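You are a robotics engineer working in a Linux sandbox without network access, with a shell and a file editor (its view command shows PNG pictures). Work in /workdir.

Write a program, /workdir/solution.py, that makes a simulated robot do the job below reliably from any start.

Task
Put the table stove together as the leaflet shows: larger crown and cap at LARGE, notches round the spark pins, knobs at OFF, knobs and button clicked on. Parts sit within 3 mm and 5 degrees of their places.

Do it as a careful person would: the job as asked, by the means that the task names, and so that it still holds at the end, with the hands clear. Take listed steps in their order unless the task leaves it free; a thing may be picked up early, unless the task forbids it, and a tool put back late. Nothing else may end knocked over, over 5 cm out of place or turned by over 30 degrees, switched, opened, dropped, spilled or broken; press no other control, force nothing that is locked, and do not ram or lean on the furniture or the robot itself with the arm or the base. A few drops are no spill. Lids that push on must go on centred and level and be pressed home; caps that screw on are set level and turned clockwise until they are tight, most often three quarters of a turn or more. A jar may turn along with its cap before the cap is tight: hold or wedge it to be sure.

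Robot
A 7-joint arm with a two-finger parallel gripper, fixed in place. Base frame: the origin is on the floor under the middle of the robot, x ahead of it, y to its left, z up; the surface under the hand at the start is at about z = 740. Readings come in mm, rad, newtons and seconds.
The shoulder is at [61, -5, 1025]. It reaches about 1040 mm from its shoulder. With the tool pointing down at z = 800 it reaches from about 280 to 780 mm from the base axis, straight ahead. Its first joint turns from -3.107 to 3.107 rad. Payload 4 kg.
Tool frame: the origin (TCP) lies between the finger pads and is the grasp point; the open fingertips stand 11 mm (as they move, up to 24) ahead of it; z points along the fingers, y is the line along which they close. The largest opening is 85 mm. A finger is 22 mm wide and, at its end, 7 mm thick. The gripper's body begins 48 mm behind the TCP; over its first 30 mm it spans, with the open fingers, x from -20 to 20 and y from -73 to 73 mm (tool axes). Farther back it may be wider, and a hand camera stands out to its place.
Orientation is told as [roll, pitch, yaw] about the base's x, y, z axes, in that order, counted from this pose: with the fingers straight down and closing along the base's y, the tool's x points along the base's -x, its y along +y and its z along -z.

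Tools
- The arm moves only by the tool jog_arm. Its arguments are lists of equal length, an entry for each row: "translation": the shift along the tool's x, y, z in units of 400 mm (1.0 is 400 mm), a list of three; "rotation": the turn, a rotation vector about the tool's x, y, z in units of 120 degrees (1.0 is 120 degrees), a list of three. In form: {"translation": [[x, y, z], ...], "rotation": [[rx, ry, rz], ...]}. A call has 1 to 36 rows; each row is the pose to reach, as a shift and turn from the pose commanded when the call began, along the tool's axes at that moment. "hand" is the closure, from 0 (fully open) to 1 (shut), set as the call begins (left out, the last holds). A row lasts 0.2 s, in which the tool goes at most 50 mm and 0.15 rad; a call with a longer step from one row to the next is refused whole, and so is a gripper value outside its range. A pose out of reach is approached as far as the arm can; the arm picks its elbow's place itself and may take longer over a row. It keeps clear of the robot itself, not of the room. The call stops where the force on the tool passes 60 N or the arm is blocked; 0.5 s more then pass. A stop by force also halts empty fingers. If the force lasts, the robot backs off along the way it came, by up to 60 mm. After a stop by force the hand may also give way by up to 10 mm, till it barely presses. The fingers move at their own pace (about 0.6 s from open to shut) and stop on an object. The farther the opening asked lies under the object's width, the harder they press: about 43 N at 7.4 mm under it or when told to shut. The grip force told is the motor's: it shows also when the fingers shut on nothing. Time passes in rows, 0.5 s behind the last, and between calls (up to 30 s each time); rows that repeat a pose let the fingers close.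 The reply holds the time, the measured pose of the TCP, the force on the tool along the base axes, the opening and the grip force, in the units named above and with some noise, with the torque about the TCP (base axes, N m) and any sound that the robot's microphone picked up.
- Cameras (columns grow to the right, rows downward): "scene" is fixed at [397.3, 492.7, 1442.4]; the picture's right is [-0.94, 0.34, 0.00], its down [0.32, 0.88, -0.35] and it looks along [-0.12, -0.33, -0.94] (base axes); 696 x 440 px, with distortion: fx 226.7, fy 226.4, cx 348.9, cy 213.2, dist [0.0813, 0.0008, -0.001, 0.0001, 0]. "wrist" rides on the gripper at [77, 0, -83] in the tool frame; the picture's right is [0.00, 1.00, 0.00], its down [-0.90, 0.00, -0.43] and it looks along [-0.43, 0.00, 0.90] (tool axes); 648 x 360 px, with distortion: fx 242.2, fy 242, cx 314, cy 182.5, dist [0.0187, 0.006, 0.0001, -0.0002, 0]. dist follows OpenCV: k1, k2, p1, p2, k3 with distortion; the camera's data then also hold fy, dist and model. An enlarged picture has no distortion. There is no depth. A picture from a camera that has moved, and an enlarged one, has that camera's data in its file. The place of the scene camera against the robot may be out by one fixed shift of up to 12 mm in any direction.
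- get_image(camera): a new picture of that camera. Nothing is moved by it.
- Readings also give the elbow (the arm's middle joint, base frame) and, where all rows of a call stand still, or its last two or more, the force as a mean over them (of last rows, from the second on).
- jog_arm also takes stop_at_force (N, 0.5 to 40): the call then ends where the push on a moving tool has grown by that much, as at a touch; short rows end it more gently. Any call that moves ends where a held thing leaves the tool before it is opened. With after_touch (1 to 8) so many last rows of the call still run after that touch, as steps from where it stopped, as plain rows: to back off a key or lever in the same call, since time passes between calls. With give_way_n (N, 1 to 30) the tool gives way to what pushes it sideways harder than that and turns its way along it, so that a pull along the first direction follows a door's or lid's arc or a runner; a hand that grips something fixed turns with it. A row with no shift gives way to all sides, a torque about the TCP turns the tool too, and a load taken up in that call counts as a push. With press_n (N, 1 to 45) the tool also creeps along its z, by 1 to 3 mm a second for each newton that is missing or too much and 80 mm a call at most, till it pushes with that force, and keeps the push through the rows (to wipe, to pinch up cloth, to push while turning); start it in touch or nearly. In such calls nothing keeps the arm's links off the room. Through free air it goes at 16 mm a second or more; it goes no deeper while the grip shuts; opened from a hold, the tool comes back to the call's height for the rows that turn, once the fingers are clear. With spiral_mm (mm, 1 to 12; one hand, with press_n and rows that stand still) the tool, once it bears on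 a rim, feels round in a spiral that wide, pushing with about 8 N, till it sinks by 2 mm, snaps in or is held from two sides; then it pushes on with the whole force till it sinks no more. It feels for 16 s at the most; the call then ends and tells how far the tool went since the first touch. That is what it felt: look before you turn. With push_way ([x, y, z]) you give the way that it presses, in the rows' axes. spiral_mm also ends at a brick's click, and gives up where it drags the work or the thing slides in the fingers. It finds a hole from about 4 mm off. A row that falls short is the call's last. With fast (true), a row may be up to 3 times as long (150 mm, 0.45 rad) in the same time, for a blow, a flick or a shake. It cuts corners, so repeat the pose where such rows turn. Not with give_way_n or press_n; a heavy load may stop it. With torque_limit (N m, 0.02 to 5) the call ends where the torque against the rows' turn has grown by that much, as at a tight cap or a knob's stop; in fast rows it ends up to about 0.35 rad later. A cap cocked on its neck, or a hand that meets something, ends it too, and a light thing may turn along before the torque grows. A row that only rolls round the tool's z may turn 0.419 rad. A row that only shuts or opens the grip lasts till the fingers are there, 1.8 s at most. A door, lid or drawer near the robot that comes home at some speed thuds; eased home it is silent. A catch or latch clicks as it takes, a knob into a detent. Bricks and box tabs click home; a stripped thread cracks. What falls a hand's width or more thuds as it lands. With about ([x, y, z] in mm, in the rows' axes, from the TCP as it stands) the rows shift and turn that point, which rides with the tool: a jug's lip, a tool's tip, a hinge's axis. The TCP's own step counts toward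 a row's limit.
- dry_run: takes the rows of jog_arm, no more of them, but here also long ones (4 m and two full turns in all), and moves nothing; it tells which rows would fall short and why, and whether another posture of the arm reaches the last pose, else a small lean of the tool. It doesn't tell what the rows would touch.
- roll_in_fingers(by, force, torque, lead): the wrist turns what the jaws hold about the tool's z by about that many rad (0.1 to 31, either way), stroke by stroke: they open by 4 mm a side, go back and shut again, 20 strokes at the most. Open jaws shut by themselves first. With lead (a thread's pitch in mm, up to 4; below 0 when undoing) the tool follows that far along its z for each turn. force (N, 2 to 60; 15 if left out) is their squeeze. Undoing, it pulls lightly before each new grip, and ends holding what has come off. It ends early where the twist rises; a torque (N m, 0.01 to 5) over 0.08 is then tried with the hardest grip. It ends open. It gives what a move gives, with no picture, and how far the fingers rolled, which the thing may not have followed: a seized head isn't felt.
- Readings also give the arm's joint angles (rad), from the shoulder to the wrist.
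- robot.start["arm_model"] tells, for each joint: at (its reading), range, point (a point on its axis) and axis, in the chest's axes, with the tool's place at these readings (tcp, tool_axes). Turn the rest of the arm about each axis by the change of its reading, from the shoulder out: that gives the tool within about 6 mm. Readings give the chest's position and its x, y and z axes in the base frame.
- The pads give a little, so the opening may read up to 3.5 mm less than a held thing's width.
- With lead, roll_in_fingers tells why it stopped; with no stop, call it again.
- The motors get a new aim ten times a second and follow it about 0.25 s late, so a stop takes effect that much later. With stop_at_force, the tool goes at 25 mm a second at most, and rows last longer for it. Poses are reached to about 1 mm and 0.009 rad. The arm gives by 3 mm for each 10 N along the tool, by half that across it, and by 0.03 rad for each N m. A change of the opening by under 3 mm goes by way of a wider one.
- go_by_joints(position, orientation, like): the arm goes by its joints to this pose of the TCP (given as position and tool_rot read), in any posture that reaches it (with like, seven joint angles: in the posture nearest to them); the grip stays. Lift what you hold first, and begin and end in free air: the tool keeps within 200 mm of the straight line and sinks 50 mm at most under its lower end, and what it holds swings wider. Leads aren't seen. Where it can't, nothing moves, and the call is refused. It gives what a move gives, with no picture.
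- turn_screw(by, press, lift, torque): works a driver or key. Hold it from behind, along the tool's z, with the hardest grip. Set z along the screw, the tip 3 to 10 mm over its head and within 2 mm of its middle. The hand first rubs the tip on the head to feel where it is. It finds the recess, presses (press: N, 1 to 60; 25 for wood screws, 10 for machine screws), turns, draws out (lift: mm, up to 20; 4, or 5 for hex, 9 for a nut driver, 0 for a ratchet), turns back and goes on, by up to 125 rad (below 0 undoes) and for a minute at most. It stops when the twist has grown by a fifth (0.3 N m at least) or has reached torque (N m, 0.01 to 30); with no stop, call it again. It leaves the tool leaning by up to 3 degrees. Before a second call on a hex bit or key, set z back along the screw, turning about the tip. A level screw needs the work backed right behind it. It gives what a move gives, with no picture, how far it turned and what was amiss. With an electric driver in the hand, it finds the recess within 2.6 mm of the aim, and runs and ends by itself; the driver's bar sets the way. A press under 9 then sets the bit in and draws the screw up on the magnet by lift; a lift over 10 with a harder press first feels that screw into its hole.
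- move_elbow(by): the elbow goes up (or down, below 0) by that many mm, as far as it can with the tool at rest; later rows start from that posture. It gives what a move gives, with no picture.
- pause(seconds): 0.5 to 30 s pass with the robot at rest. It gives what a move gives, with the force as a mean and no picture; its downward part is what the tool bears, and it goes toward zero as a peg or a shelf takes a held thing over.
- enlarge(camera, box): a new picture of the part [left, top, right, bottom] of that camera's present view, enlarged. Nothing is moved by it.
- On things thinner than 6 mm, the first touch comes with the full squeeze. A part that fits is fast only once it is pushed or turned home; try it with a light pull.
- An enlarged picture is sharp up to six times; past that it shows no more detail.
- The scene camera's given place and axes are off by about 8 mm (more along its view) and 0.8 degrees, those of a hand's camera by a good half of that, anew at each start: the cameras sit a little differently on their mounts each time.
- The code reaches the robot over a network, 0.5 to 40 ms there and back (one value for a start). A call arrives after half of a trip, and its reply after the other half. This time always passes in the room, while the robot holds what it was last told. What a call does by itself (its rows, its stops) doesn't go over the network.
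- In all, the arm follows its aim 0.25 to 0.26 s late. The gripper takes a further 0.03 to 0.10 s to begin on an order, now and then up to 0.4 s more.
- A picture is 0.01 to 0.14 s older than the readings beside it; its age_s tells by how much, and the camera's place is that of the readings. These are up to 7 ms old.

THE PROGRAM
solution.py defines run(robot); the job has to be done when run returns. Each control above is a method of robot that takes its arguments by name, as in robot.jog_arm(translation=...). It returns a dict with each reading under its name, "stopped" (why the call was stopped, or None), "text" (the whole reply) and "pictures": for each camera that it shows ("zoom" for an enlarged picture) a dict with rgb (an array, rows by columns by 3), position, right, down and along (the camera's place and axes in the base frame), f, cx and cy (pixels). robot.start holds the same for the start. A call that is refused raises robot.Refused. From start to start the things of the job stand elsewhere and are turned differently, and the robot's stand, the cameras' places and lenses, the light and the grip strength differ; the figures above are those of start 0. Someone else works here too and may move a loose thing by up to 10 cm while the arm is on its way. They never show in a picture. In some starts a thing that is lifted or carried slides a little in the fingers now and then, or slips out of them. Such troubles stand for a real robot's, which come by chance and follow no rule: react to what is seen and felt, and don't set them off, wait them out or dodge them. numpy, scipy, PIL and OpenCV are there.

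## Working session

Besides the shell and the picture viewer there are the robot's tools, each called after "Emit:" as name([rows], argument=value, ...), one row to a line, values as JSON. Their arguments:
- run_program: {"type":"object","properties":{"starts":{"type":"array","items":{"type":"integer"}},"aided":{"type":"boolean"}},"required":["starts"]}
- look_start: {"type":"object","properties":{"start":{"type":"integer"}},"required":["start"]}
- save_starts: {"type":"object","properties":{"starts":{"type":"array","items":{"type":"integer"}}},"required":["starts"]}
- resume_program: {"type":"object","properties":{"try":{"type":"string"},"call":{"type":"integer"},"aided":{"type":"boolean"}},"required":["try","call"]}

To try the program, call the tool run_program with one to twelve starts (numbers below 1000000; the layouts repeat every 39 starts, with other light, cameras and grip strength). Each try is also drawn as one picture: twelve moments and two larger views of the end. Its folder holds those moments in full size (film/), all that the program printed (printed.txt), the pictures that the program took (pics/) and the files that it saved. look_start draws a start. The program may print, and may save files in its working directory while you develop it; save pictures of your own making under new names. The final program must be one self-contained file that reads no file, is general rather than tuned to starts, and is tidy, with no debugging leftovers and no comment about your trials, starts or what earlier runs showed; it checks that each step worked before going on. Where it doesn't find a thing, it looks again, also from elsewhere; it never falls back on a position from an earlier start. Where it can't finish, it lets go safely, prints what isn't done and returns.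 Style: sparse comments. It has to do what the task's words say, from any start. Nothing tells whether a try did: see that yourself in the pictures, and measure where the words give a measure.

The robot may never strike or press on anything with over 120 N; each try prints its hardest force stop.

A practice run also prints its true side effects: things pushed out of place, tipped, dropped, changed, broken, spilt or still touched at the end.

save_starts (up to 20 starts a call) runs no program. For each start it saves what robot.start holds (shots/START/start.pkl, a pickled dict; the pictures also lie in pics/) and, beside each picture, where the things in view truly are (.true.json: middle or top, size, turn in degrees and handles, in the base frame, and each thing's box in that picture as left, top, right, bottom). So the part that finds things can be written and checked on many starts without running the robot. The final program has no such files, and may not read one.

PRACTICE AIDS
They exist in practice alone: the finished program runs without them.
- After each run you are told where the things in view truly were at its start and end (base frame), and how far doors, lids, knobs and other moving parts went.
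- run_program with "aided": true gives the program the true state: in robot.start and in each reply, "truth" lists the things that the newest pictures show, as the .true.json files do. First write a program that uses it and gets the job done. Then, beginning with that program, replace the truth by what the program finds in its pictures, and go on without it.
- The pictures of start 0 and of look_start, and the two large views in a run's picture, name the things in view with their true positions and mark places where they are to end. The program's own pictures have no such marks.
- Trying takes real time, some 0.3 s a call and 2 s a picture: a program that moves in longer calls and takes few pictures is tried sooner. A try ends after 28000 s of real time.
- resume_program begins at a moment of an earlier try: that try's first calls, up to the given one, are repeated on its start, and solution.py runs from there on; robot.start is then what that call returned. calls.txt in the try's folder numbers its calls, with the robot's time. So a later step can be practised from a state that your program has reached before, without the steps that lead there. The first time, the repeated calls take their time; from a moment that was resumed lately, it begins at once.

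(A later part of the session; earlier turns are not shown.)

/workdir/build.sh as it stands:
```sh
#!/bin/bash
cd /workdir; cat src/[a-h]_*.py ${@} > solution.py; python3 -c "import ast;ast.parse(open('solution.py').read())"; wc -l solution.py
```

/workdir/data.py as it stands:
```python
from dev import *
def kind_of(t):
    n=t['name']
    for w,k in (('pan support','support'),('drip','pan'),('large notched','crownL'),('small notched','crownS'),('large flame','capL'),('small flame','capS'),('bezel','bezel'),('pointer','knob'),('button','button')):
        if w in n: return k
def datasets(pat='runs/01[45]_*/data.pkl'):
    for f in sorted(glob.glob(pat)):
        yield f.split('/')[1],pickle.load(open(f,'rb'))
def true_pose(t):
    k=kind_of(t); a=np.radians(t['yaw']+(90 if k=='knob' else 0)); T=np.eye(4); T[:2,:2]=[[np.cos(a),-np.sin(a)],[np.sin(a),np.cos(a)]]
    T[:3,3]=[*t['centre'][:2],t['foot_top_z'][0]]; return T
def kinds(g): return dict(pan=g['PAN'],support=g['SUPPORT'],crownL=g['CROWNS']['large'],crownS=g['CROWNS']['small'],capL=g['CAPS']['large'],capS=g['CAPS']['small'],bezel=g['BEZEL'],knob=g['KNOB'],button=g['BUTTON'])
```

```bash
cd /workdir; sed -n '207,226p;281,304p;363,380p' runs/039_start151/log.txt | cut -c1-210; echo; sed -n 264,276p runs/039_start150/log.txt | cut -c1-210
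```

```text
>>> search large cap level
  156 jog {'translation': 3} [418.2  76.4 953.5] [ 0.53  0.14  0.37  2.06 -0.08  0.78  0.1 ] [ 0.2  0.6 -0.5] 0.0 26.6 
  158 jog {'translation': 12} [482.3  94.3 966.5] [0.52 0.48 0.22 1.54 0.14 1.29 0.94] [-0.4  0.3 -0.5] 0.0 26.7 
  160 jog {'translation': 19} [482.7  87.9 966.9] [ 0.45  0.53  0.62  1.53 -0.47  1.42 -0.52] [-0.1  0.1 -0.1] 0.0 26.6 
  161 jog {'translation': 2} [482.9  87.7 966.7] [ 0.47  0.53  0.66  1.56 -0.51  1.41 -0.58] [0.7 0.1 0.3] 0.0 26.6 
162 stray3 large cap score 0.44 sight 1.00 swell 0.1 [0.1 0.6 1.1 0.6 1.3 0. ] [484.3  88.2 821.5] lean 6.1 TRUE d=[ 0.7  0.4 -0.9] yaw 0 tilt 5
  163 jog {'translation': 4, 'hand': 0.15999999999999992} [482.9  87.6 966.6] [ 0.47  0.53  0.66  1.56 -0.51  1.41 -0.58] [-0.4 -0.2 -0.1] 71.1 0.0 
  164 jog {'translation': 6} [482.8  89.8 895.2] [ 0.7   0.45  0.64  1.9  -0.31  0.79 -0.43] [-0.4  0.6 -0.4] 71.1 0.0 
165 measure<approach large cap score 0.43 sight 1.00 swell 0.1 [ 0.2 -0.1 -0.1 -0.8  0.   0. ] [484.1  88.  821.4] lean 5.3 TRUE d=[ 0.7  0.2 -1. ] yaw 0 tilt 5
165 measure<approach large cap score 0.43 sight 1.00 swell -0.0 [ 0.1 -0.  -0.  -0.  -0.  -0. ] [484.1  87.9 821.4] lean 5.3 TRUE d=[ 0.6  0.1 -1. ] yaw 0 tilt 5
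  166 jog {'translation': 2} [482.5  88.5 889.8] [ 0.69  0.47  0.63  1.89 -0.32  0.8  -0.42] [ 0.  -0.5  1.2] 71.1 0.0 
  167 jog {'translation': 9, 'stop_at_force': 4} [482.7  88.3 845.5] [ 0.64  0.55  0.57  1.94 -0.39  0.68 -0.37] [-0.6 -0.5  0. ] 71.1 0.1 
  168 jog {'translation': 4, 'hand': 0.4541176470588235} [482.6  88.2 845.6] [ 0.64  0.55  0.57  1.94 -0.39  0.68 -0.37] [-0.7  0.3  0.8] 59.9 37.7 
169 pick<make_way large cap score 0.54 sight 0.79 swell -0.0 [-1.3 -0.4  0.3 -0.3  0.3  0. ] [484.2  88.3 821.5] lean 5.2 TRUE d=[ 0.7  0.5 -0.9] yaw -0 tilt 5
169 pick<make_way large cap score 0.53 sight 0.79 swell -0.0 [-0.  0.  0. -0.  0.  0.] [484.2  88.3 821.5] lean 5.2 TRUE d=[ 0.7  0.5 -0.9] yaw 0 tilt 5
169 pick<make_way large cap score 0.61 sight 0.80 swell -0.0 [-0.8  0.  -1.  -0.1  1.6  0. ] [483.5  88.7 820.4] lean 3.6 TRUE d=[ 0.2  0.9 -2. ] yaw 0 tilt 5
169 pick<make_way large cap score 0.53 sight 0.79 swell -0.0 [-0.   0.   0.  -0.1  0.   0. ] [484.2  88.3 821.5] lean 5.2 TRUE d=[ 0.7  0.5 -0.9] yaw 0 tilt 5
  170 jog {'translation': 3} [481.5  88.1 875.4] [ 0.67  0.49  0.61  1.92 -0.34  0.76 -0.41] [ 0.1 -0.7  0.8] 46.2 0.0 
>>> Trying again: the large cap slipped out of the fingers.
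  171 jog {'translation': 2} [481.6  87.6 875.5] [ 0.67  0.49  0.6   1.92 -0.33  0.76 -0.41] [ 0.6 -0.1  0.4] 46.2 0.0 stopped in row 2: the held thing left the tool; the commande
  220 jog {'translation': 16} [ 364.1 -364.7  879.6] [-0.29  0.59  0.87  1.87 -0.67  0.8   0.61] [-0.1  0.1 -0.5] 71.3 0.0 
221 recognise<examine large cap score 1.00 sight 1.00 swell 0.0 [-0.  -0.   0.1 -0.2  0.2  0. ] [ 404.2 -411.8  743.8] lean 1.7 TRUE d=[ 1.3  0.  -0.6] yaw -0 tilt 0
  222 jog {'translation': 4, 'hand': 0.15999999999999992} [ 364.4 -364.5  880. ] [-0.29  0.59  0.87  1.87 -0.67  0.8   0.61] [-0.3  0.4  0.7] 71.3 0.2 
  223 jog {'translation': 5} [ 405.  -412.6  817.4] [-0.51  0.87  0.68  1.46 -0.59  1.05  0.46] [-0.8 -0.5  0.2] 71.3 0.1 
224 measure<approach large cap score 0.91 sight 1.00 swell -0.1 [ 0.3 -0.2  0.1  1.1 -0.7 -0. ] [ 403.9 -412.1  743.8] lean 0.4 TRUE d=[ 1.  -0.1 -0.6] yaw -0 tilt 0
224 measure<approach large cap score 0.82 sight 1.00 swell -0.1 [ 0. -0. -0. -0.  0. -0.] [ 403.9 -412.1  743.8] lean 0.4 TRUE d=[ 0.9 -0.1 -0.6] yaw -0 tilt 0
224 measure<approach large cap score 0.82 sight 1.00 swell 0.0 [ 0.   0.1 -0.  -0.   0.  -0. ] [ 404.  -412.1  743.9] lean 0.0 TRUE d=[ 1.  -0.1 -0.5] yaw -0 tilt 0
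  225 jog {'translation': 2} [ 403.7 -412.1  812.2] [-0.5   0.86  0.67  1.51 -0.6   0.99  0.48] [0.1 1.1 0.4] 71.3 0.0 
  226 jog {'translation': 9, 'stop_at_force': 4} [ 403.5 -413.   767.7] [-0.53  0.92  0.63  1.53 -0.64  0.9   0.51] [-0.2  0.6  0.1] 71.3 0.0 
  227 jog {'translation': 4, 'hand': 0.4541176470588235} [ 403.2 -412.7  767.5] [-0.53  0.92  0.63  1.53 -0.64  0.9   0.51] [ 0.4  1.8 -0.7] 59.2 37.7 
228 pick<fill large cap score 0.77 sight 0.77 swell 0.1 [-0.5 -1.3  0.1  0.2  0.3 -0. ] [ 404.  -412.6  744.3] lean 0.3 TRUE d=[ 1.  -0.6 -0.1] yaw -0 tilt 0
228 pick<fill large cap score 0.77 sight 0.77 swell 0.1 [ 0. -0.  0.  0.  0. -0.] [ 404.  -412.6  744.3] lean 0.3 TRUE d=[ 1.  -0.7 -0.1] yaw -0 tilt 0
228 pick<fill large cap score 0.78 sight 0.77 swell 0.1 [-0.1 -0.  -0.1  0.   0.2 -0. ] [ 404.  -412.5  744.2] lean 0.4 TRUE d=[ 1.  -0.6 -0.2] yaw 0 tilt 0
228 pick<fill large cap score 0.77 sight 0.77 swell 0.1 [-0. -0. -0.  0.  0. -0.] [ 404.  -412.6  744.3] lean 0.3 TRUE d=[ 1.  -0.6 -0.1] yaw -0 tilt 0
  229 jog {'translation': 2} [ 403.  -414.   797.7] [-0.52  0.88  0.65  1.51 -0.61  0.96  0.48] [ 0.2 -0.1 -1.8] 59.2 37.6 
  230 jog {'translation': 20} [482.2  91.3 876.5] [ 0.53  0.51  0.47  1.83 -0.3   0.87  0.25] [ 0.   0.5 -1.8] 59.2 37.7 
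231 check_load<g large cap score 0.81 sight 0.76 swell 0.1 [-0.2  0.1 -0.2 -0.4  0.  -0. ] [483.3  91.9 853. ] lean 0.3 TRUE d=[ 1.2  0.9 -0.4] yaw -0 tilt 0
231 check_load<g large cap score 0.81 sight 0.77 swell 0.1 [-0.3  0.1 -0.4 -0.4  0.3  0. ] [483.1  91.8 852.7] lean 0.3 TRUE d=[ 1.1  0.9 -0.7] yaw 0 tilt 0
231 check_load<g large cap score 0.81 sight 0.76 swell 0.1 [-0.2  0.1 -0.1 -0.4  0.  -0. ] [483.3  91.9 853. ] lean 0.3 TRUE d=[ 1.2  0.9 -0.4] yaw -0 tilt 0
slide large cap [-0.  0.  0.  0.  0. -0.] 59.2
  232 jog {'translation': 2} [480.8  90.8 872.4] [ 0.53  0.52  0.47  1.84 -0.3   0.85  0.25] [ 0.5  0.3 -1.5] 59.2 37.7 
  233 jog {'translation': 11, 'stop_at_force': 6} [481.5  90.4 863.7] [ 0.53  0.53  0.46  1.85 -0.31  0.83  0.26] [ 0.2  0.1 -0.3] 46.3 0.0 stopped in row 5: the held thing left the tool; the commande
>>> Trying again: the large cap slipped out of the fingers.
  234 jog {'translation': 2} [481.3  90.7 883.5] [ 0.54  0.5   0.47  1.83 -0.28  0.88  0.24] [-0.2 -0.7 -0.3] 46.8 0.1 
  289 jog {'translation': 16} [ 362.4 -365.2  877.2] [-0.24  0.63  0.96  1.87 -0.75  0.84  0.69] [-0.7 -0.2 -0.7] 71.8 0.1 
290 recognise<examine large cap score 1.00 sight 1.00 swell 0.0 [-0.1 -0.   0.1 -0.3  0.5 -0. ] [ 402.9 -411.3  743.9] lean 1.9 TRUE d=[ 1.   0.5 -0.5] yaw -0 tilt 0
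  291 jog {'translation': 4, 'hand': 0.15999999999999992} [ 362.6 -364.9  877.5] [-0.24  0.63  0.96  1.87 -0.75  0.84  0.69] [ 0.6 -0.3 -0.3] 71.8 0.0 
  292 jog {'translation': 5} [ 403.  -412.1  816.4] [-0.45  0.91  0.81  1.46 -0.7   1.11  0.53] [-0.7  0.1 -0.3] 71.8 0.1 
293 measure<approach large cap score 0.91 sight 1.00 swell 0.0 [ 0.1  0.  -0.1  0.5 -1.3 -0. ] [ 402.9 -411.4  743.8] lean 0.5 TRUE d=[ 1.   0.5 -0.6] yaw -0 tilt 0
293 measure<approach large cap score 0.82 sight 1.00 swell 0.0 [-0. -0.  0.  0. -0. -0.] [ 402.9 -411.4  743.8] lean 0.5 TRUE d=[ 1.   0.5 -0.6] yaw -0 tilt 0
293 measure<approach large cap score 0.82 sight 1.00 swell 0.1 [ 0.1  0.  -0.  -0.   0.  -0. ] [ 403.  -411.5  743.9] lean 0.0 TRUE d=[ 1.   0.5 -0.5] yaw -0 tilt 0
  294 jog {'translation': 2} [ 403.4 -411.3  812.7] [-0.43  0.9   0.81  1.52 -0.72  1.04  0.54] [ 0.  -0.4  0.2] 71.8 0.0 
  295 jog {'translation': 9, 'stop_at_force': 4} [ 403.7 -410.7  767.9] [-0.44  0.97  0.78  1.54 -0.78  0.96  0.58] [-0.2 -0.4  0.2] 71.8 0.1 
  296 jog {'translation': 4, 'hand': 0.4541176470588235} [ 403.8 -410.7  768. ] [-0.44  0.97  0.78  1.54 -0.78  0.96  0.59] [-0.4 -0.3  0.1] 46.7 0.1 
297 pick<fill large cap score 0.01 sight 0.64 swell -0.0 [-0.1 -1.   0.   0.   0.  -0. ] [ 403.4 -412.1  744.2] lean 0.2 TRUE d=[34.4 86.9 -0.2] yaw -0 tilt 0
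  298 jog {'translation': 4, 'hand': 0.15999999999999992} [ 403.8 -410.8  768. ] [-0.44  0.97  0.78  1.54 -0.78  0.96  0.59] [ 0.  -0.2 -0.3] 71.6 0.1 
>>> Trying again: the large cap is not between the fingers.
  299 jog {'translation': 2} [ 402.5 -410.9  788.6] [-0.44  0.93  0.8   1.54 -0.75  1.    0.58] [-0.2 -0.4  0.6] 71.6 0.0 
  300 jog {'translation': 7} [ 363.1 -363.6  958.8] [-0.19  0.5   1.02  1.75 -0.55  1.01  0.51] [-0.2  0.3 -0.7] 71.6 0.0 
302 recognise<examine large cap score 0.97 sight 1.00 swell 0.0 [ 0.   0.   0.1 -0.1  0.  -0.1] [ 369.3 -498.7  743.3] lean 0.8 TRUE d=[ 0.3  0.4 -1.1] yaw 0 tilt 0
>>> search large cap level
  303 jog {'translation': 5} [ 336.8 -446.7  877.8] [-0.47  0.7   0.89  1.69 -0.73  0.92  0.62] [ 0.5 -0.6  0.2] 71.6 0.1 

198 recognise<examine small cap score 0.97 sight 1.00 swell 0.0 [-0.1 -0.   0.1 -0.1  0.7  0.3] [586.8 192.4 743.7] lean 2.3 TRUE d=[-1.  -0.6 -0.7] yaw 0 tilt 0
  199 jog {'translation': 4, 'hand': 0.25411764705882356} [527.7 171.4 873.3] [ 0.29  0.53 -0.08  1.77  0.08  0.67 -0.07] [-0.4  0.7 -0.7] 63.9 0.2 
  200 jog {'translation': 6} [587.6 192.6 815.4] [ 0.35  0.84 -0.    1.33 -0.    1.   -0.29] [ 0.7 -0.2 -0.8] 63.9 0.1 
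201 measure<approach small cap score 0.92 sight 1.00 swell -0.0 [ 0.3  0.3  0.   0.1 -1.4  0. ] [587.1 192.8 743.7] lean 0.9 TRUE d=[-0.8 -0.2 -0.7] yaw 0 tilt 0
201 measure<approach small cap score 0.86 sight 1.00 swell 0.0 [ 0.  0.  0.  0. -0.  0.] [587.1 192.8 743.7] lean 0.9 TRUE d=[-0.8 -0.2 -0.7] yaw 0 tilt 0
201 measure<approach small cap score 0.86 sight 1.00 swell 0.3 [ 0.2 -0.   0.   0.   0.   0. ] [587.3 192.8 743.9] lean 0.0 TRUE d=[-0.7 -0.2 -0.5] yaw 0 tilt 0
  202 jog {'translation': 2} [587.4 192.5 814.5] [ 0.35  0.83  0.    1.38 -0.    0.94 -0.3 ] [-0.5  0.3  0.3] 63.9 0.0 
  203 jog {'translation': 9, 'stop_at_force': 4} [587.7 193.8 772.1] [ 0.35  0.89  0.    1.41 -0.    0.84 -0.3 ] [ 0.5 -1.5 -0.3] 63.9 0.1 
>>> Trying again: something is in the way at the small cap.
  204 jog {'translation': 2} [587.3 194.  790.6] [ 0.35  0.86  0.    1.41 -0.    0.88 -0.3 ] [-0.9 -0.4  0.3] 63.9 0.1 
  205 jog {'translation': 7} [529.6 171.2 958.3] [ 0.29  0.42 -0.09  1.64  0.05  0.92 -0.04] [ 0.   0.3 -0.2] 63.9 0.0 
>>> search small cap level
  207 jog {'translation': 4} [530.4 171.8 875.9] [ 0.3   0.53 -0.07  1.76  0.07  0.69 -0.06] [0.  0.  0.1] 63.9 0.0 
```

```bash
cd /workdir; ./build.sh; python3 lint.py; rm -rf old/src_040; cp -r src old/src_040; md5sum solution.py
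```

```text
1916 solution.py
unused local find_sheet row 1115
unused def run
unused local turned_as_seen view 859
989be5e043fd39eb29e4a0b8349e2e9b  solution.py
```

Emit:
run_program(starts=[154,155,156,157,158,159,160,161,162,163,164,165])

```text
start 154: the program ran to its end; ended at 465 s after 325 calls; force stops 0; side effects: none; picture: runs/040_start154/film.png
truly, at the start (base frame, mm): table stove middle [415.0, 30.0, 780.0], turned -89.0 degrees; drip pan middle [289.0, 513.0, 751.0], turned -14.0 degrees; large notched crown middle [530.0, 319.0, 754.0], turned 160.0 degrees; large flame cap middle [425.0, 328.0, 750.0], turned -89.0 degrees; square pan support middle [485.0, 542.0, 766.0], turned 82.0 degrees; knob bezel middle [338.0, 319.0, 753.0], turned -89.0 degrees; drip pan middle [311.0, -440.0, 751.0], turned -90.0 degrees; small notched crown middle [631.0, -255.0, 750.0], turned 151.0 degrees; small flame cap middle [443.0, -267.0, 750.0], turned -90.0 degrees; square pan support middle [498.0, -476.0, 766.0], turned -83.0 degrees; knob bezel middle [355.0, -260.0, 753.0], turned -90.0 degrees; pointer knob middle [226.0, 131.0, 752.0], turned -4.0 degrees; pointer knob middle [277.0, -277.0, 756.0], turned -142.0 degrees; spark button middle [339.0, -342.0, 751.0], turned -60.0 degrees; stove leaflet middle [763.0, 25.0, 873.0], turned -80.0 degrees; small burner tray middle [415.0, -365.0, 745.0], turned -90.0 degrees
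truly, at the end (base frame, mm): table stove middle [415.0, 30.0, 780.0], turned -89.0 degrees; drip pan middle [433.0, 141.0, 802.0], turned -74.0 degrees; large notched crown middle [433.0, 141.0, 813.0], turned -178.0 degrees; large flame cap middle [433.0, 142.0, 825.0], turned -127.0 degrees; square pan support middle [433.0, 141.0, 818.0], turned 1.0 degrees; knob bezel middle [311.0, -82.0, 797.0], turned 162.0 degrees; drip pan middle [438.0, -79.0, 802.0], turned 11.0 degrees; small notched crown middle [438.0, -79.0, 813.0], turned -177.0 degrees; small flame cap middle [438.0, -79.0, 825.0], turned -47.0 degrees; square pan support middle [438.0, -79.0, 818.0], turned 1.0 degrees; knob bezel middle [306.0, 138.0, 797.0], turned -9.0 degrees; pointer knob middle [306.0, 138.0, 813.0], turned -90.0 degrees; pointer knob middle [311.0, -82.0, 813.0], turned -88.0 degrees; spark button middle [308.0, 28.0, 805.0], turned 3.0 degrees; stove leaflet middle [763.0, 25.0, 873.0], turned -80.0 degrees
The stove is put together.

start 155: the program ran to its end; ended at 638 s after 429 calls; force stops 0; side effects: none; picture: runs/040_start155/film.png
truly, at the start (base frame, mm): table stove middle [443.0, -24.0, 780.0], turned -90.0 degrees; drip pan middle [361.0, 374.0, 751.0], turned -164.0 degrees; large notched crown middle [585.0, 277.0, 754.0], turned 145.0 degrees; large flame cap middle [493.0, 277.0, 750.0], turned -90.0 degrees; square pan support middle [541.0, 427.0, 767.0], turned -90.0 degrees; knob bezel middle [405.0, 270.0, 753.0], turned -90.0 degrees; drip pan middle [361.0, -490.0, 751.0], turned -90.0 degrees; small notched crown middle [600.0, -301.0, 754.0], turned -71.0 degrees; small flame cap middle [493.0, -317.0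, 750.0], turned -90.0 degrees; square pan support middle [541.0, -467.0, 767.0], turned -90.0 degrees; knob bezel middle [405.0, -310.0, 753.0], turned -90.0 degrees; pointer knob middle [267.0, 88.0, 752.0], turned -8.0 degrees; pointer knob middle [337.0, -310.0, 756.0], turned -60.0 degrees; spark button middle [347.0, -359.0, 751.0], turned -135.0 degrees; small burner tray middle [465.0, -415.0, 745.0], turned -90.0 degrees
truly, at the end (base frame, mm): table stove middle [443.0, -24.0, 780.0], turned -90.0 degrees; drip pan middle [463.0, 87.0, 802.0], turned -153.0 degrees; large notched crown middle [463.0, 86.0, 813.0], turned 179.0 degrees; large flame cap middle [464.0, 87.0, 825.0], turned -130.0 degrees; square pan support middle [463.0, 86.0, 818.0], turned -90.0 degrees; knob bezel middle [335.0, 87.0, 797.0], turned -160.0 degrees; drip pan middle [463.0, -135.0, 802.0], turned -39.0 degrees; small notched crown middle [463.0, -134.0, 813.0], turned -180.0 degrees; small flame cap middle [463.0, -134.0, 825.0], turned 62.0 degrees; square pan support middle [463.0, -134.0, 818.0], turned -90.0 degrees; knob bezel middle [336.0, -134.0, 797.0], turned -30.0 degrees; pointer knob middle [336.0, 86.0, 813.0], turned -89.0 degrees; pointer knob middle [336.0, -134.0, 813.0], turned -90.0 degrees; spark button middle [336.0, -24.0, 805.0], turned -124.0 degrees; stove leaflet middle [804.0, 1.0, 873.0], turned -80.0 degrees
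Trying again: the large crown does not sit right.
Trying again: the small crown slipped out of the fingers.
Trying again: the arm was stopped on its way: stopped in row 6: the held thing left the tool; the commanded pose is now the measured one.
Trying again: the spark button has moved.
The stove is put together.

start 156: the program ran to its end; ended at 443 s after 314 calls; force stops 0; side effects: none; picture: runs/040_start156/film.png
truly, at the start (base frame, mm): table stove middle [445.0, 84.0, 780.0], turned -89.0 degrees; drip pan middle [361.0, 550.0, 751.0], turned -90.0 degrees; large notched crown middle [698.0, 349.0, 750.0], turned -27.0 degrees; large flame cap middle [493.0, 377.0, 750.0], turned -90.0 degrees; square pan support middle [541.0, 527.0, 767.0], turned -90.0 degrees; knob bezel middle [405.0, 370.0, 753.0], turned -90.0 degrees; drip pan middle [352.0, -405.0, 751.0], turned 39.0 degrees; small notched crown middle [673.0, -226.0, 750.0], turned 169.0 degrees; small flame cap middle [539.0, -224.0, 750.0], turned -122.0 degrees; square pan support middle [540.0, -364.0, 767.0], turned -89.0 degrees; knob bezel middle [403.0, -208.0, 753.0], turned -89.0 degrees; pointer knob middle [410.0, 433.0, 756.0], turned -148.0 degrees; pointer knob middle [344.0, -210.0, 756.0], turned 75.0 degrees; spark button middle [414.0, -276.0, 751.0], turned 110.0 degrees; small burner tray middle [464.0, -313.0, 745.0], turned -89.0 degrees; striped cloth middle [752.0, -495.0, 763.0]
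truly, at the end (base frame, mm): table stove middle [445.0, 84.0, 780.0], turned -89.0 degrees; drip pan middle [463.0, 194.0, 802.0], turned -152.0 degrees; large notched crown middle [463.0, 194.0, 813.0], turned -179.0 degrees; large flame cap middle [462.0, 193.0, 825.0], turned -128.0 degrees; square pan support middle [463.0, 193.0, 818.0], turned -89.0 degrees; knob bezel middle [336.0, 192.0, 797.0], turned -59.0 degrees; drip pan middle [466.0, -27.0, 802.0], turned 92.0 degrees; small notched crown middle [466.0, -26.0, 813.0], turned -179.0 degrees; small flame cap middle [465.0, -26.0, 825.0], turned -81.0 degrees; square pan support middle [466.0, -26.0, 818.0], turned -89.0 degrees; knob bezel middle [339.0, -28.0, 797.0], turned -99.0 degrees; pointer knob middle [336.0, 192.0, 813.0], turned -90.0 degrees; pointer knob middle [340.0, -28.0, 813.0], turned -89.0 degrees; spark button middle [338.0, 82.0, 805.0], turned 171.0 degrees; stove leaflet middle [774.0, 68.0, 873.0], turned -85.0 degrees
The stove is put together.

start 157: the program ran to its end; ended at 477 s after 333 calls; force stops 0; side effects: none; picture: runs/040_start157/film.png
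truly, at the start (base frame, mm): table stove middle [478.0, 81.0, 780.0], turned -90.0 degrees; drip pan middle [361.0, 550.0, 751.0], turned -90.0 degrees; large notched crown middle [620.0, 362.0, 754.0], turned -165.0 degrees; large flame cap middle [493.0, 377.0, 750.0], turned -90.0 degrees; square pan support middle [541.0, 527.0, 767.0], turned -90.0 degrees; knob bezel middle [405.0, 370.0, 753.0], turned -90.0 degrees; drip pan middle [349.0, -394.0, 751.0], turned -150.0 degrees; small notched crown middle [668.0, -224.0, 750.0], turned 8.0 degrees; small flame cap middle [490.0, -194.0, 750.0], turned 142.0 degrees; square pan support middle [553.0, -443.0, 766.0], turned -178.0 degrees; knob bezel middle [405.0, -210.0, 753.0], turned -90.0 degrees; pointer knob middle [333.0, 415.0, 756.0], turned 65.0 degrees; pointer knob middle [324.0, -207.0, 756.0], turned 19.0 degrees; spark button middle [311.0, -278.0, 751.0], turned -164.0 degrees; large burner tray middle [465.0, 475.0, 745.0], turned -90.0 degrees
truly, at the end (base frame, mm): table stove middle [478.0, 81.0, 780.0], turned -90.0 degrees; drip pan middle [498.0, 192.0, 802.0], turned -131.0 degrees; large notched crown middle [498.0, 192.0, 813.0], turned -179.0 degrees; large flame cap middle [498.0, 193.0, 825.0], turned -129.0 degrees; square pan support middle [497.0, 192.0, 818.0], turned -90.0 degrees; knob bezel middle [370.0, 191.0, 797.0], turned -60.0 degrees; drip pan middle [499.0, -28.0, 802.0], turned -109.0 degrees; small notched crown middle [499.0, -28.0, 813.0], turned -180.0 degrees; small flame cap middle [498.0, -27.0, 825.0], turned -128.0 degrees; square pan support middle [499.0, -29.0, 818.0], turned -179.0 degrees; knob bezel middle [372.0, -29.0, 797.0], turned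 -51.0 degrees; pointer knob middle [370.0, 191.0, 813.0], turned -91.0 degrees; pointer knob middle [371.0, -29.0, 813.0], turned -90.0 degrees; spark button middle [371.0, 81.0, 805.0], turned -154.0 degrees; stove leaflet middle [736.0, 99.0, 873.0], turned -89.0 degrees
Trying again: the knob has moved.
The stove is put together.

start 158: the program ran to its end; ended at 450 s after 312 calls; force stops 0; side effects: none; picture: runs/040_start158/film.png
truly, at the start (base frame, mm): table stove middle [460.0, 30.0, 780.0], turned -90.0 degrees; drip pan middle [373.0, 509.0, 751.0], turned -178.0 degrees; large notched crown middle [585.0, 327.0, 754.0], turned 145.0 degrees; large flame cap middle [493.0, 327.0, 750.0], turned -90.0 degrees; square pan support middle [541.0, 477.0, 767.0], turned -90.0 degrees; knob bezel middle [405.0, 320.0, 753.0], turned -90.0 degrees; drip pan middle [361.0, -440.0, 751.0], turned -90.0 degrees; small notched crown middle [590.0, -236.0, 754.0], turned 28.0 degrees; small flame cap middle [493.0, -267.0, 750.0], turned -90.0 degrees; square pan support middle [541.0, -417.0, 767.0], turned -90.0 degrees; knob bezel middle [405.0, -260.0, 753.0], turned -90.0 degrees; pointer knob middle [346.0, 383.0, 756.0], turned 61.0 degrees; pointer knob middle [328.0, -276.0, 756.0], turned -50.0 degrees; spark button middle [412.0, -348.0, 751.0], turned 157.0 degrees; stove leaflet middle [807.0, -41.0, 873.0], turned -92.0 degrees
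truly, at the end (base frame, mm): table stove middle [460.0, 30.0, 780.0], turned -90.0 degrees; drip pan middle [479.0, 140.0, 802.0], turned 131.0 degrees; large notched crown middle [480.0, 141.0, 813.0], turned 180.0 degrees; large flame cap middle [480.0, 142.0, 825.0], turned -122.0 degrees; square pan support middle [481.0, 141.0, 818.0], turned -90.0 degrees; knob bezel middle [353.0, 141.0, 797.0], turned -150.0 degrees; drip pan middle [480.0, -79.0, 802.0], turned -39.0 degrees; small notched crown middle [480.0, -79.0, 813.0], turned 180.0 degrees; small flame cap middle [480.0, -78.0, 825.0], turned -50.0 degrees; square pan support middle [480.0, -79.0, 818.0], turned -90.0 degrees; knob bezel middle [354.0, -80.0, 797.0], turned -20.0 degrees; pointer knob middle [353.0, 140.0, 813.0], turned -90.0 degrees; pointer knob middle [353.0, -80.0, 813.0], turned -90.0 degrees; spark button middle [353.0, 30.0, 805.0], turned -143.0 degrees; stove leaflet middle [807.0, -41.0, 873.0], turned -92.0 degrees
The stove is put together.

start 159: the program ran to its end; ended at 500 s after 345 calls; force stops 0; side effects: none; picture: runs/040_start159/film.png
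truly, at the start (base frame, mm): table stove middle [460.0, -21.0, 780.0], turned -91.0 degrees; drip pan middle [361.0, 450.0, 751.0], turned -90.0 degrees; large notched crown middle [722.0, 277.0, 750.0], turned -146.0 degrees; large flame cap middle [477.0, 258.0, 750.0], turned -164.0 degrees; square pan support middle [552.0, 507.0, 766.0], turned -103.0 degrees; knob bezel middle [405.0, 270.0, 753.0], turned -90.0 degrees; drip pan middle [361.0, -490.0, 751.0], turned -90.0 degrees; small notched crown middle [577.0, -289.0, 754.0], turned 10.0 degrees; small flame cap middle [493.0, -317.0, 750.0], turned -90.0 degrees; square pan support middle [541.0, -515.0, 766.0], turned -74.0 degrees; knob bezel middle [405.0, -310.0, 753.0], turned -90.0 degrees; pointer knob middle [420.0, 330.0, 756.0], turned -120.0 degrees; pointer knob middle [342.0, -321.0, 756.0], turned -116.0 degrees; spark button middle [418.0, -354.0, 751.0], turned 156.0 degrees; small burner tray middle [465.0, -415.0, 745.0], turned -90.0 degrees
truly, at the end (base frame, mm): table stove middle [460.0, -21.0, 780.0], turned -91.0 degrees; drip pan middle [483.0, 90.0, 802.0], turned -169.0 degrees; large notched crown middle [483.0, 90.0, 813.0], turned 179.0 degrees; large flame cap middle [483.0, 91.0, 825.0], turned 104.0 degrees; square pan support middle [484.0, 90.0, 818.0], turned -91.0 degrees; knob bezel middle [356.0, 92.0, 797.0], turned -132.0 degrees; drip pan middle [477.0, -131.0, 802.0], turned 29.0 degrees; small notched crown middle [478.0, -130.0, 813.0], turned 178.0 degrees; small flame cap middle [478.0, -130.0, 825.0], turned -51.0 degrees; square pan support middle [477.0, -131.0, 818.0], turned -2.0 degrees; knob bezel middle [351.0, -127.0, 797.0], turned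 -23.0 degrees; pointer knob middle [356.0, 92.0, 813.0], turned -91.0 degrees; pointer knob middle [351.0, -128.0, 813.0], turned -91.0 degrees; spark button middle [353.0, -18.0, 805.0], turned -164.0 degrees; stove leaflet middle [779.0, -116.0, 873.0], turned -88.0 degrees
Trying again: the arm was stopped on its way: stopped in row 9: the held thing left the tool; the commanded pose is now the measured one.
The stove is put together.

start 160: the program ran to its end; ended at 935 s after 604 calls; force stops 0; side effects: none; picture: runs/040_start160/film.png
truly, at the start (base frame, mm): table stove middle [410.0, 80.0, 780.0], turned -90.0 degrees; drip pan middle [304.0, 475.0, 751.0], turned 91.0 degrees; large notched crown middle [636.0, 385.0, 750.0], turned 154.0 degrees; large flame cap middle [443.0, 377.0, 750.0], turned -90.0 degrees; square pan support middle [491.0, 527.0, 767.0], turned -90.0 degrees; knob bezel middle [355.0, 370.0, 753.0], turned -90.0 degrees; drip pan middle [311.0, -390.0, 751.0], turned -90.0 degrees; small notched crown middle [626.0, -177.0, 750.0], turned -34.0 degrees; small flame cap middle [447.0, -194.0, 750.0], turned 138.0 degrees; square pan support middle [491.0, -367.0, 767.0], turned -90.0 degrees; knob bezel middle [355.0, -210.0, 753.0], turned -90.0 degrees; pointer knob middle [293.0, 378.0, 756.0], turned -67.0 degrees; pointer knob middle [299.0, -219.0, 756.0], turned 118.0 degrees; spark button middle [380.0, -297.0, 751.0], turned -137.0 degrees; large burner tray middle [415.0, 475.0, 745.0], turned -90.0 degrees; stove leaflet middle [760.0, 110.0, 873.0], turned -86.0 degrees
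truly, at the end (base frame, mm): table stove middle [410.0, 80.0, 780.0], turned -90.0 degrees; drip pan middle [430.0, 190.0, 802.0], turned 56.0 degrees; large notched crown middle [430.0, 191.0, 813.0], turned -180.0 degrees; large flame cap middle [430.0, 191.0, 825.0], turned -120.0 degrees; square pan support middle [430.0, 190.0, 818.0], turned -90.0 degrees; knob bezel middle [303.0, 191.0, 797.0], turned -50.0 degrees; drip pan middle [431.0, -29.0, 802.0], turned -51.0 degrees; small notched crown middle [430.0, -30.0, 813.0], turned -180.0 degrees; small flame cap middle [429.0, -30.0, 825.0], turned -133.0 degrees; square pan support middle [430.0, -29.0, 818.0], turned -90.0 degrees; pointer knob middle [293.0, 378.0, 756.0], turned -67.0 degrees; pointer knob middle [299.0, -219.0, 756.0], turned 118.0 degrees; spark button middle [380.0, -297.0, 751.0], turned -137.0 degrees; small burner tray middle [415.0, -315.0, 745.0], turned -90.0 degrees
Trying again: the arm was stopped on its way: stopped in row 9: the held thing left the tool; the commanded pose is now the measured one.
Trying again: the small cap slipped out of the fingers.
Trying again: the arm was stopped on its way: stopped in row 7: the held thing left the tool; the commanded pose is now the measured one.
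Stopped: no knob bezel was found. Not in place: knob bezel, knob, knob, spark button.

start 161: the program ran to its end; ended at 481 s after 341 calls; force stops 0; side effects: none; picture: runs/040_start161/film.png
truly, at the start (base frame, mm): table stove middle [465.0, 28.0, 780.0], turned -92.0 degrees; drip pan middle [369.0, 512.0, 751.0], turned -17.0 degrees; large notched crown middle [711.0, 348.0, 750.0], turned -96.0 degrees; large flame cap middle [493.0, 327.0, 750.0], turned -90.0 degrees; square pan support middle [541.0, 477.0, 767.0], turned -90.0 degrees; knob bezel middle [405.0, 320.0, 753.0], turned -90.0 degrees; drip pan middle [361.0, -440.0, 751.0], turned -90.0 degrees; small notched crown middle [680.0, -254.0, 750.0], turned 173.0 degrees; small flame cap middle [508.0, -247.0, 750.0], turned 163.0 degrees; square pan support middle [547.0, -408.0, 767.0], turned 92.0 degrees; knob bezel middle [405.0, -260.0, 753.0], turned -90.0 degrees; pointer knob middle [351.0, 393.0, 756.0], turned -21.0 degrees; pointer knob middle [331.0, -241.0, 756.0], turned 42.0 degrees; spark button middle [433.0, -348.0, 751.0], turned 50.0 degrees; large burner tray middle [465.0, 425.0, 745.0], turned -90.0 degrees
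truly, at the end (base frame, mm): table stove middle [465.0, 28.0, 780.0], turned -92.0 degrees; drip pan middle [489.0, 138.0, 802.0], turned -48.0 degrees; large notched crown middle [489.0, 138.0, 813.0], turned 177.0 degrees; large flame cap middle [490.0, 138.0, 825.0], turned -130.0 degrees; square pan support middle [489.0, 137.0, 818.0], turned -92.0 degrees; knob bezel middle [362.0, 141.0, 797.0], turned -152.0 degrees; drip pan middle [482.0, -81.0, 802.0], turned -40.0 degrees; small notched crown middle [482.0, -82.0, 813.0], turned 178.0 degrees; small flame cap middle [481.0, -83.0, 825.0], turned -120.0 degrees; square pan support middle [481.0, -82.0, 818.0], turned 88.0 degrees; knob bezel middle [355.0, -78.0, 797.0], turned -11.0 degrees; pointer knob middle [361.0, 142.0, 813.0], turned -91.0 degrees; pointer knob middle [355.0, -78.0, 813.0], turned -92.0 degrees; spark button middle [358.0, 32.0, 805.0], turned 106.0 degrees; stove leaflet middle [793.0, 12.0, 873.0], turned -98.0 degrees
Trying again: the drip pan is not between the fingers.
The stove is put together.

start 162: the program ran to its end; ended at 466 s after 325 calls; force stops 0; side effects: none; picture: runs/040_start162/film.png
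truly, at the start (base frame, mm): table stove middle [410.0, 382.0, 780.0], turned -45.0 degrees; drip pan middle [8.0, 644.0, 751.0], turned -45.0 degrees; large notched crown middle [350.0, 766.0, 750.0], turned 15.0 degrees; large flame cap middle [172.0, 643.0, 750.0], turned -155.0 degrees; square pan support middle [99.0, 821.0, 766.0], turned -34.0 degrees; knob bezel middle [166.0, 548.0, 753.0], turned -45.0 degrees; drip pan middle [672.0, -21.0, 751.0], turned -45.0 degrees; small notched crown middle [771.0, 335.0, 750.0], turned -44.0 degrees; small flame cap middle [680.0, 242.0, 750.0], turned 124.0 degrees; square pan support middle [783.0, 123.0, 767.0], turned -45.0 degrees; knob bezel middle [576.0, 138.0, 753.0], turned -45.0 degrees; pointer knob middle [76.0, 530.0, 756.0], turned -133.0 degrees; pointer knob middle [528.0, 90.0, 756.0], turned -15.0 degrees; spark button middle [569.0, 51.0, 751.0], turned 84.0 degrees; small burner tray middle [693.0, 106.0, 745.0], turned -45.0 degrees
truly, at the end (base frame, mm): table stove middle [410.0, 382.0, 780.0], turned -45.0 degrees; drip pan middle [346.0, 474.0, 802.0], turned -91.0 degrees; large notched crown middle [346.0, 474.0, 813.0], turned -135.0 degrees; large flame cap middle [346.0, 475.0, 825.0], turned -119.0 degrees; square pan support middle [347.0, 474.0, 818.0], turned -45.0 degrees; knob bezel middle [257.0, 384.0, 797.0], turned -28.0 degrees; drip pan middle [502.0, 318.0, 802.0], turned 19.0 degrees; small notched crown middle [502.0, 319.0, 813.0], turned -135.0 degrees; small flame cap middle [501.0, 318.0, 825.0], turned -179.0 degrees; square pan support middle [502.0, 319.0, 818.0], turned -45.0 degrees; knob bezel middle [412.0, 229.0, 797.0], turned -52.0 degrees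; pointer knob middle [257.0, 384.0, 813.0], turned -45.0 degrees; pointer knob middle [412.0, 228.0, 813.0], turned -45.0 degrees; spark button middle [334.0, 306.0, 805.0], turned 129.0 degrees
The stove is put together.

start 163: the program ran to its end; ended at 641 s after 405 calls; force stops 0; side effects: th button on the floor; picture: runs/040_start163/film.png
truly, at the start (base frame, mm): table stove middle [475.0, 35.0, 780.0], turned -89.0 degrees; drip pan middle [364.0, 464.0, 751.0], turned -45.0 degrees; large notched crown middle [608.0, 337.0, 754.0], turned 135.0 degrees; large flame cap middle [493.0, 327.0, 750.0], turned -90.0 degrees; square pan support middle [541.0, 477.0, 767.0], turned -90.0 degrees; knob bezel middle [405.0, 320.0, 753.0], turned -90.0 degrees; drip pan middle [361.0, -424.0, 751.0], turned 109.0 degrees; small notched crown middle [585.0, -267.0, 754.0], turned -145.0 degrees; small flame cap middle [493.0, -267.0, 750.0], turned -90.0 degrees; square pan support middle [541.0, -417.0, 767.0], turned -90.0 degrees; knob bezel middle [405.0, -260.0, 753.0], turned -90.0 degrees; pointer knob middle [288.0, 150.0, 752.0], turned 75.0 degrees; pointer knob middle [284.0, -113.0, 752.0], turned -151.0 degrees; spark button middle [304.0, -311.0, 751.0], turned 42.0 degrees; small burner tray middle [465.0, -365.0, 745.0], turned -90.0 degrees; stove leaflet middle [754.0, 43.0, 873.0], turned -92.0 degrees
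truly, at the end (base frame, mm): table stove middle [475.0, 35.0, 780.0], turned -89.0 degrees; drip pan middle [494.0, 146.0, 802.0], turned -86.0 degrees; large notched crown middle [494.0, 146.0, 813.0], turned -178.0 degrees; large flame cap middle [494.0, 147.0, 825.0], turned -127.0 degrees; square pan support middle [494.0, 146.0, 818.0], turned -89.0 degrees; knob bezel middle [367.0, 144.0, 797.0], turned -159.0 degrees; drip pan middle [497.0, -74.0, 802.0], turned 110.0 degrees; small notched crown middle [496.0, -74.0, 813.0], turned -179.0 degrees; small flame cap middle [497.0, -73.0, 825.0], turned -48.0 degrees; square pan support middle [496.0, -74.0, 818.0], turned -89.0 degrees; knob bezel middle [370.0, -76.0, 797.0], turned -9.0 degrees; pointer knob middle [367.0, 144.0, 813.0], turned -90.0 degrees; pointer knob middle [369.0, -76.0, 813.0], turned -89.0 degrees; stove leaflet middle [754.0, 43.0, 873.0], turned -92.0 degrees
Trying again: the pan support slipped out of the fingers.
Trying again: the arm was stopped on its way: stopped in row 5: the held thing left the tool; the commanded pose is now the measured one.
Stopped: no spark button was found. Not in place: spark button.

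start 164: the program ran to its end; ended at 516 s after 342 calls; force stops 0; side effects: none; picture: runs/040_start164/film.png
truly, at the start (base frame, mm): table stove middle [385.0, 30.0, 780.0], turned -91.0 degrees; drip pan middle [330.0, 514.0, 751.0], turned -96.0 degrees; large notched crown middle [688.0, 311.0, 750.0], turned 35.0 degrees; large flame cap middle [443.0, 327.0, 750.0], turned -90.0 degrees; square pan support middle [491.0, 477.0, 767.0], turned -90.0 degrees; knob bezel middle [355.0, 320.0, 753.0], turned -90.0 degrees; drip pan middle [301.0, -436.0, 751.0], turned -91.0 degrees; small notched crown middle [621.0, -248.0, 750.0], turned 122.0 degrees; small flame cap middle [436.0, -266.0, 750.0], turned -91.0 degrees; square pan support middle [481.0, -417.0, 767.0], turned -91.0 degrees; knob bezel middle [348.0, -257.0, 753.0], turned -91.0 degrees; pointer knob middle [281.0, 365.0, 756.0], turned -163.0 degrees; pointer knob middle [280.0, -255.0, 756.0], turned -61.0 degrees; spark button middle [346.0, -344.0, 751.0], turned 37.0 degrees; small burner tray middle [406.0, -363.0, 745.0], turned -91.0 degrees
truly, at the end (base frame, mm): table stove middle [385.0, 30.0, 780.0], turned -91.0 degrees; drip pan middle [406.0, 139.0, 802.0], turned -157.0 degrees; large notched crown middle [407.0, 139.0, 813.0], turned 179.0 degrees; large flame cap middle [408.0, 139.0, 825.0], turned -122.0 degrees; square pan support middle [407.0, 139.0, 818.0], turned -91.0 degrees; knob bezel middle [280.0, 141.0, 797.0], turned -151.0 degrees; drip pan middle [403.0, -82.0, 802.0], turned -41.0 degrees; small notched crown middle [403.0, -81.0, 813.0], turned 179.0 degrees; small flame cap middle [404.0, -81.0, 825.0], turned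 -44.0 degrees; square pan support middle [403.0, -81.0, 818.0], turned -91.0 degrees; knob bezel middle [276.0, -79.0, 797.0], turned -23.0 degrees; pointer knob middle [280.0, 142.0, 813.0], turned -91.0 degrees; pointer knob middle [276.0, -78.0, 813.0], turned -91.0 degrees; spark button middle [278.0, 32.0, 805.0], turned 91.0 degrees; stove leaflet middle [679.0, 32.0, 873.0], turned -89.0 degrees
Trying again: the small crown has moved.
The stove is put together.

start 165: the program ran to its end; ended at 481 s after 345 calls; force stops 0; side effects: none; picture: runs/040_start165/film.png
truly, at the start (base frame, mm): table stove middle [395.0, 433.0, 780.0], turned -46.0 degrees; drip pan middle [17.0, 629.0, 751.0], turned -117.0 degrees; large notched crown middle [290.0, 718.0, 754.0], turned 62.0 degrees; large flame cap middle [188.0, 651.0, 750.0], turned -45.0 degrees; square pan support middle [85.0, 816.0, 766.0], turned 41.0 degrees; knob bezel middle [131.0, 583.0, 753.0], turned -45.0 degrees; drip pan middle [637.0, 15.0, 751.0], turned -45.0 degrees; small notched crown middle [653.0, 289.0, 754.0], turned -127.0 degrees; small flame cap middle [641.0, 173.0, 750.0], turned -42.0 degrees; square pan support middle [808.0, 124.0, 766.0], turned -140.0 degrees; knob bezel middle [541.0, 173.0, 753.0], turned -45.0 degrees; pointer knob middle [144.0, 387.0, 752.0], turned 76.0 degrees; pointer knob middle [497.0, 87.0, 756.0], turned -42.0 degrees; spark button middle [561.0, 56.0, 751.0], turned -10.0 degrees; small burner tray middle [658.0, 141.0, 745.0], turned -45.0 degrees
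truly, at the end (base frame, mm): table stove middle [395.0, 433.0, 780.0], turned -46.0 degrees; drip pan middle [332.0, 526.0, 802.0], turned -156.0 degrees; large notched crown middle [334.0, 526.0, 813.0], turned -136.0 degrees; large flame cap middle [333.0, 526.0, 825.0], turned -82.0 degrees; square pan support middle [332.0, 526.0, 818.0], turned 44.0 degrees; knob bezel middle [242.0, 438.0, 797.0], turned -30.0 degrees; drip pan middle [486.0, 367.0, 802.0], turned 39.0 degrees; small notched crown middle [486.0, 367.0, 813.0], turned -136.0 degrees; small flame cap middle [486.0, 366.0, 825.0], turned -19.0 degrees; square pan support middle [485.0, 367.0, 818.0], turned -46.0 degrees; knob bezel middle [394.0, 280.0, 797.0], turned -42.0 degrees; pointer knob middle [241.0, 438.0, 813.0], turned -47.0 degrees; pointer knob middle [393.0, 279.0, 813.0], turned -46.0 degrees; spark button middle [317.0, 359.0, 805.0], turned 1.0 degrees; stove leaflet middle [608.0, 679.0, 873.0], turned -47.0 degrees
Trying again: the arm was stopped on its way: stopped in row 3: the held thing left the tool; the commanded pose is now the measured one.
The stove is put together.
```

```bash
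cd /workdir; ls runs/040_start160 runs/040_start160/film; grep -n -i 'left the tool' runs/040_start160/calls.txt runs/040_start163/calls.txt | cut -c1-300; head -5 runs/040_start160/calls.txt | cut -c1-300; cat rp.py
```

```text
runs/040_start160:
calls.txt
film
film.png
pics
printed.txt
solution.py

runs/040_start160/film:
00_0s.png
01_39s.png
02_77s.png
03_114s.png
04_163s.png
05_227s.png
06_283s.png
07_393s.png
08_554s.png
09_686s.png
10_804s.png
11_935s.png
1 0.0 s get_image
2 7.6 s go_by_joints
3 7.7 s get_image
4 9.6 s jog_arm
5 9.6 s get_image
"""replay helpers: pictures of a run by call number"""
from data import *
import re
load('a_arm','b_view','c_stove','d_parts','e_world')
K={k.name:k for k in KINDS}
def pics(run):
    calls=[int(l.split()[0]) for l in open(f'runs/{run}/calls.txt') if l.split()[-1] in('get_image','enlarge')]
    fs=sorted((f for f in glob.glob(f'runs/{run}/pics/*.png') if not os.path.basename(f).startswith('000')),key=lambda f:int(os.path.basename(f).split('_')[0]))
    assert len(fs)==len(calls),(len(fs),len(calls))
    return dict(zip(calls,fs))
def view(f,opening=85,mount=np.zeros(6)):
    p=picfile(f); v=View(p,mount,np.eye(4),opening)
    it=shift(77,0,-83); it[:3,:3]=np.array([[0,1,0],[-.9026,0,-.4305],[-.4305,0,.9026]]).T
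    return View(p,mount,v.given@np.linalg.inv(it),opening)
def entries(run,who,name):
    for l in open(f'runs/{run}/log.txt'):
        m=re.match(r'(\d+) (\S+) (.*) score (\S+) .*\] \[(.*)\] lean (\S+) TRUE d=\[(.*)\]',l)
        if m and m[2]==who and m[3]==name:
            yield int(m[1]),float(m[4]),np.array(m[5].split(),float),np.array(m[7].split(),float)
def mount_of(run):
    f=f'runs/{run}/mount.npy'
    if not os.path.exists(f):
        P=pics(run); cs=sorted(P); vs=[view(P[c]) for c in cs[1:9]]
        middle=SHOULDER*[1,1,0]+carry(turn(z=.45),[470,0,794.6])
        st=stove_from_rings(ring_places(vs[0],middle))[0]
        m,st=calibrate(vs[1:],st); np.save(f,np.r_[m,st.ravel()])
    return np.load(f)[:6]
def all_entries(run):
    for l in open(f'runs/{run}/log.txt'):
        m=re.match(r'(\d+) (\S+) (.*) score (\S+) .*\] \[(.*)\] lean (\S+) TRUE d=\[(.*)\]',l)
        if m: yield int(m[1]),m[2],m[3],float(m[4]),np.array(m[5].split(),float),np.array(m[7].split(),float)
```

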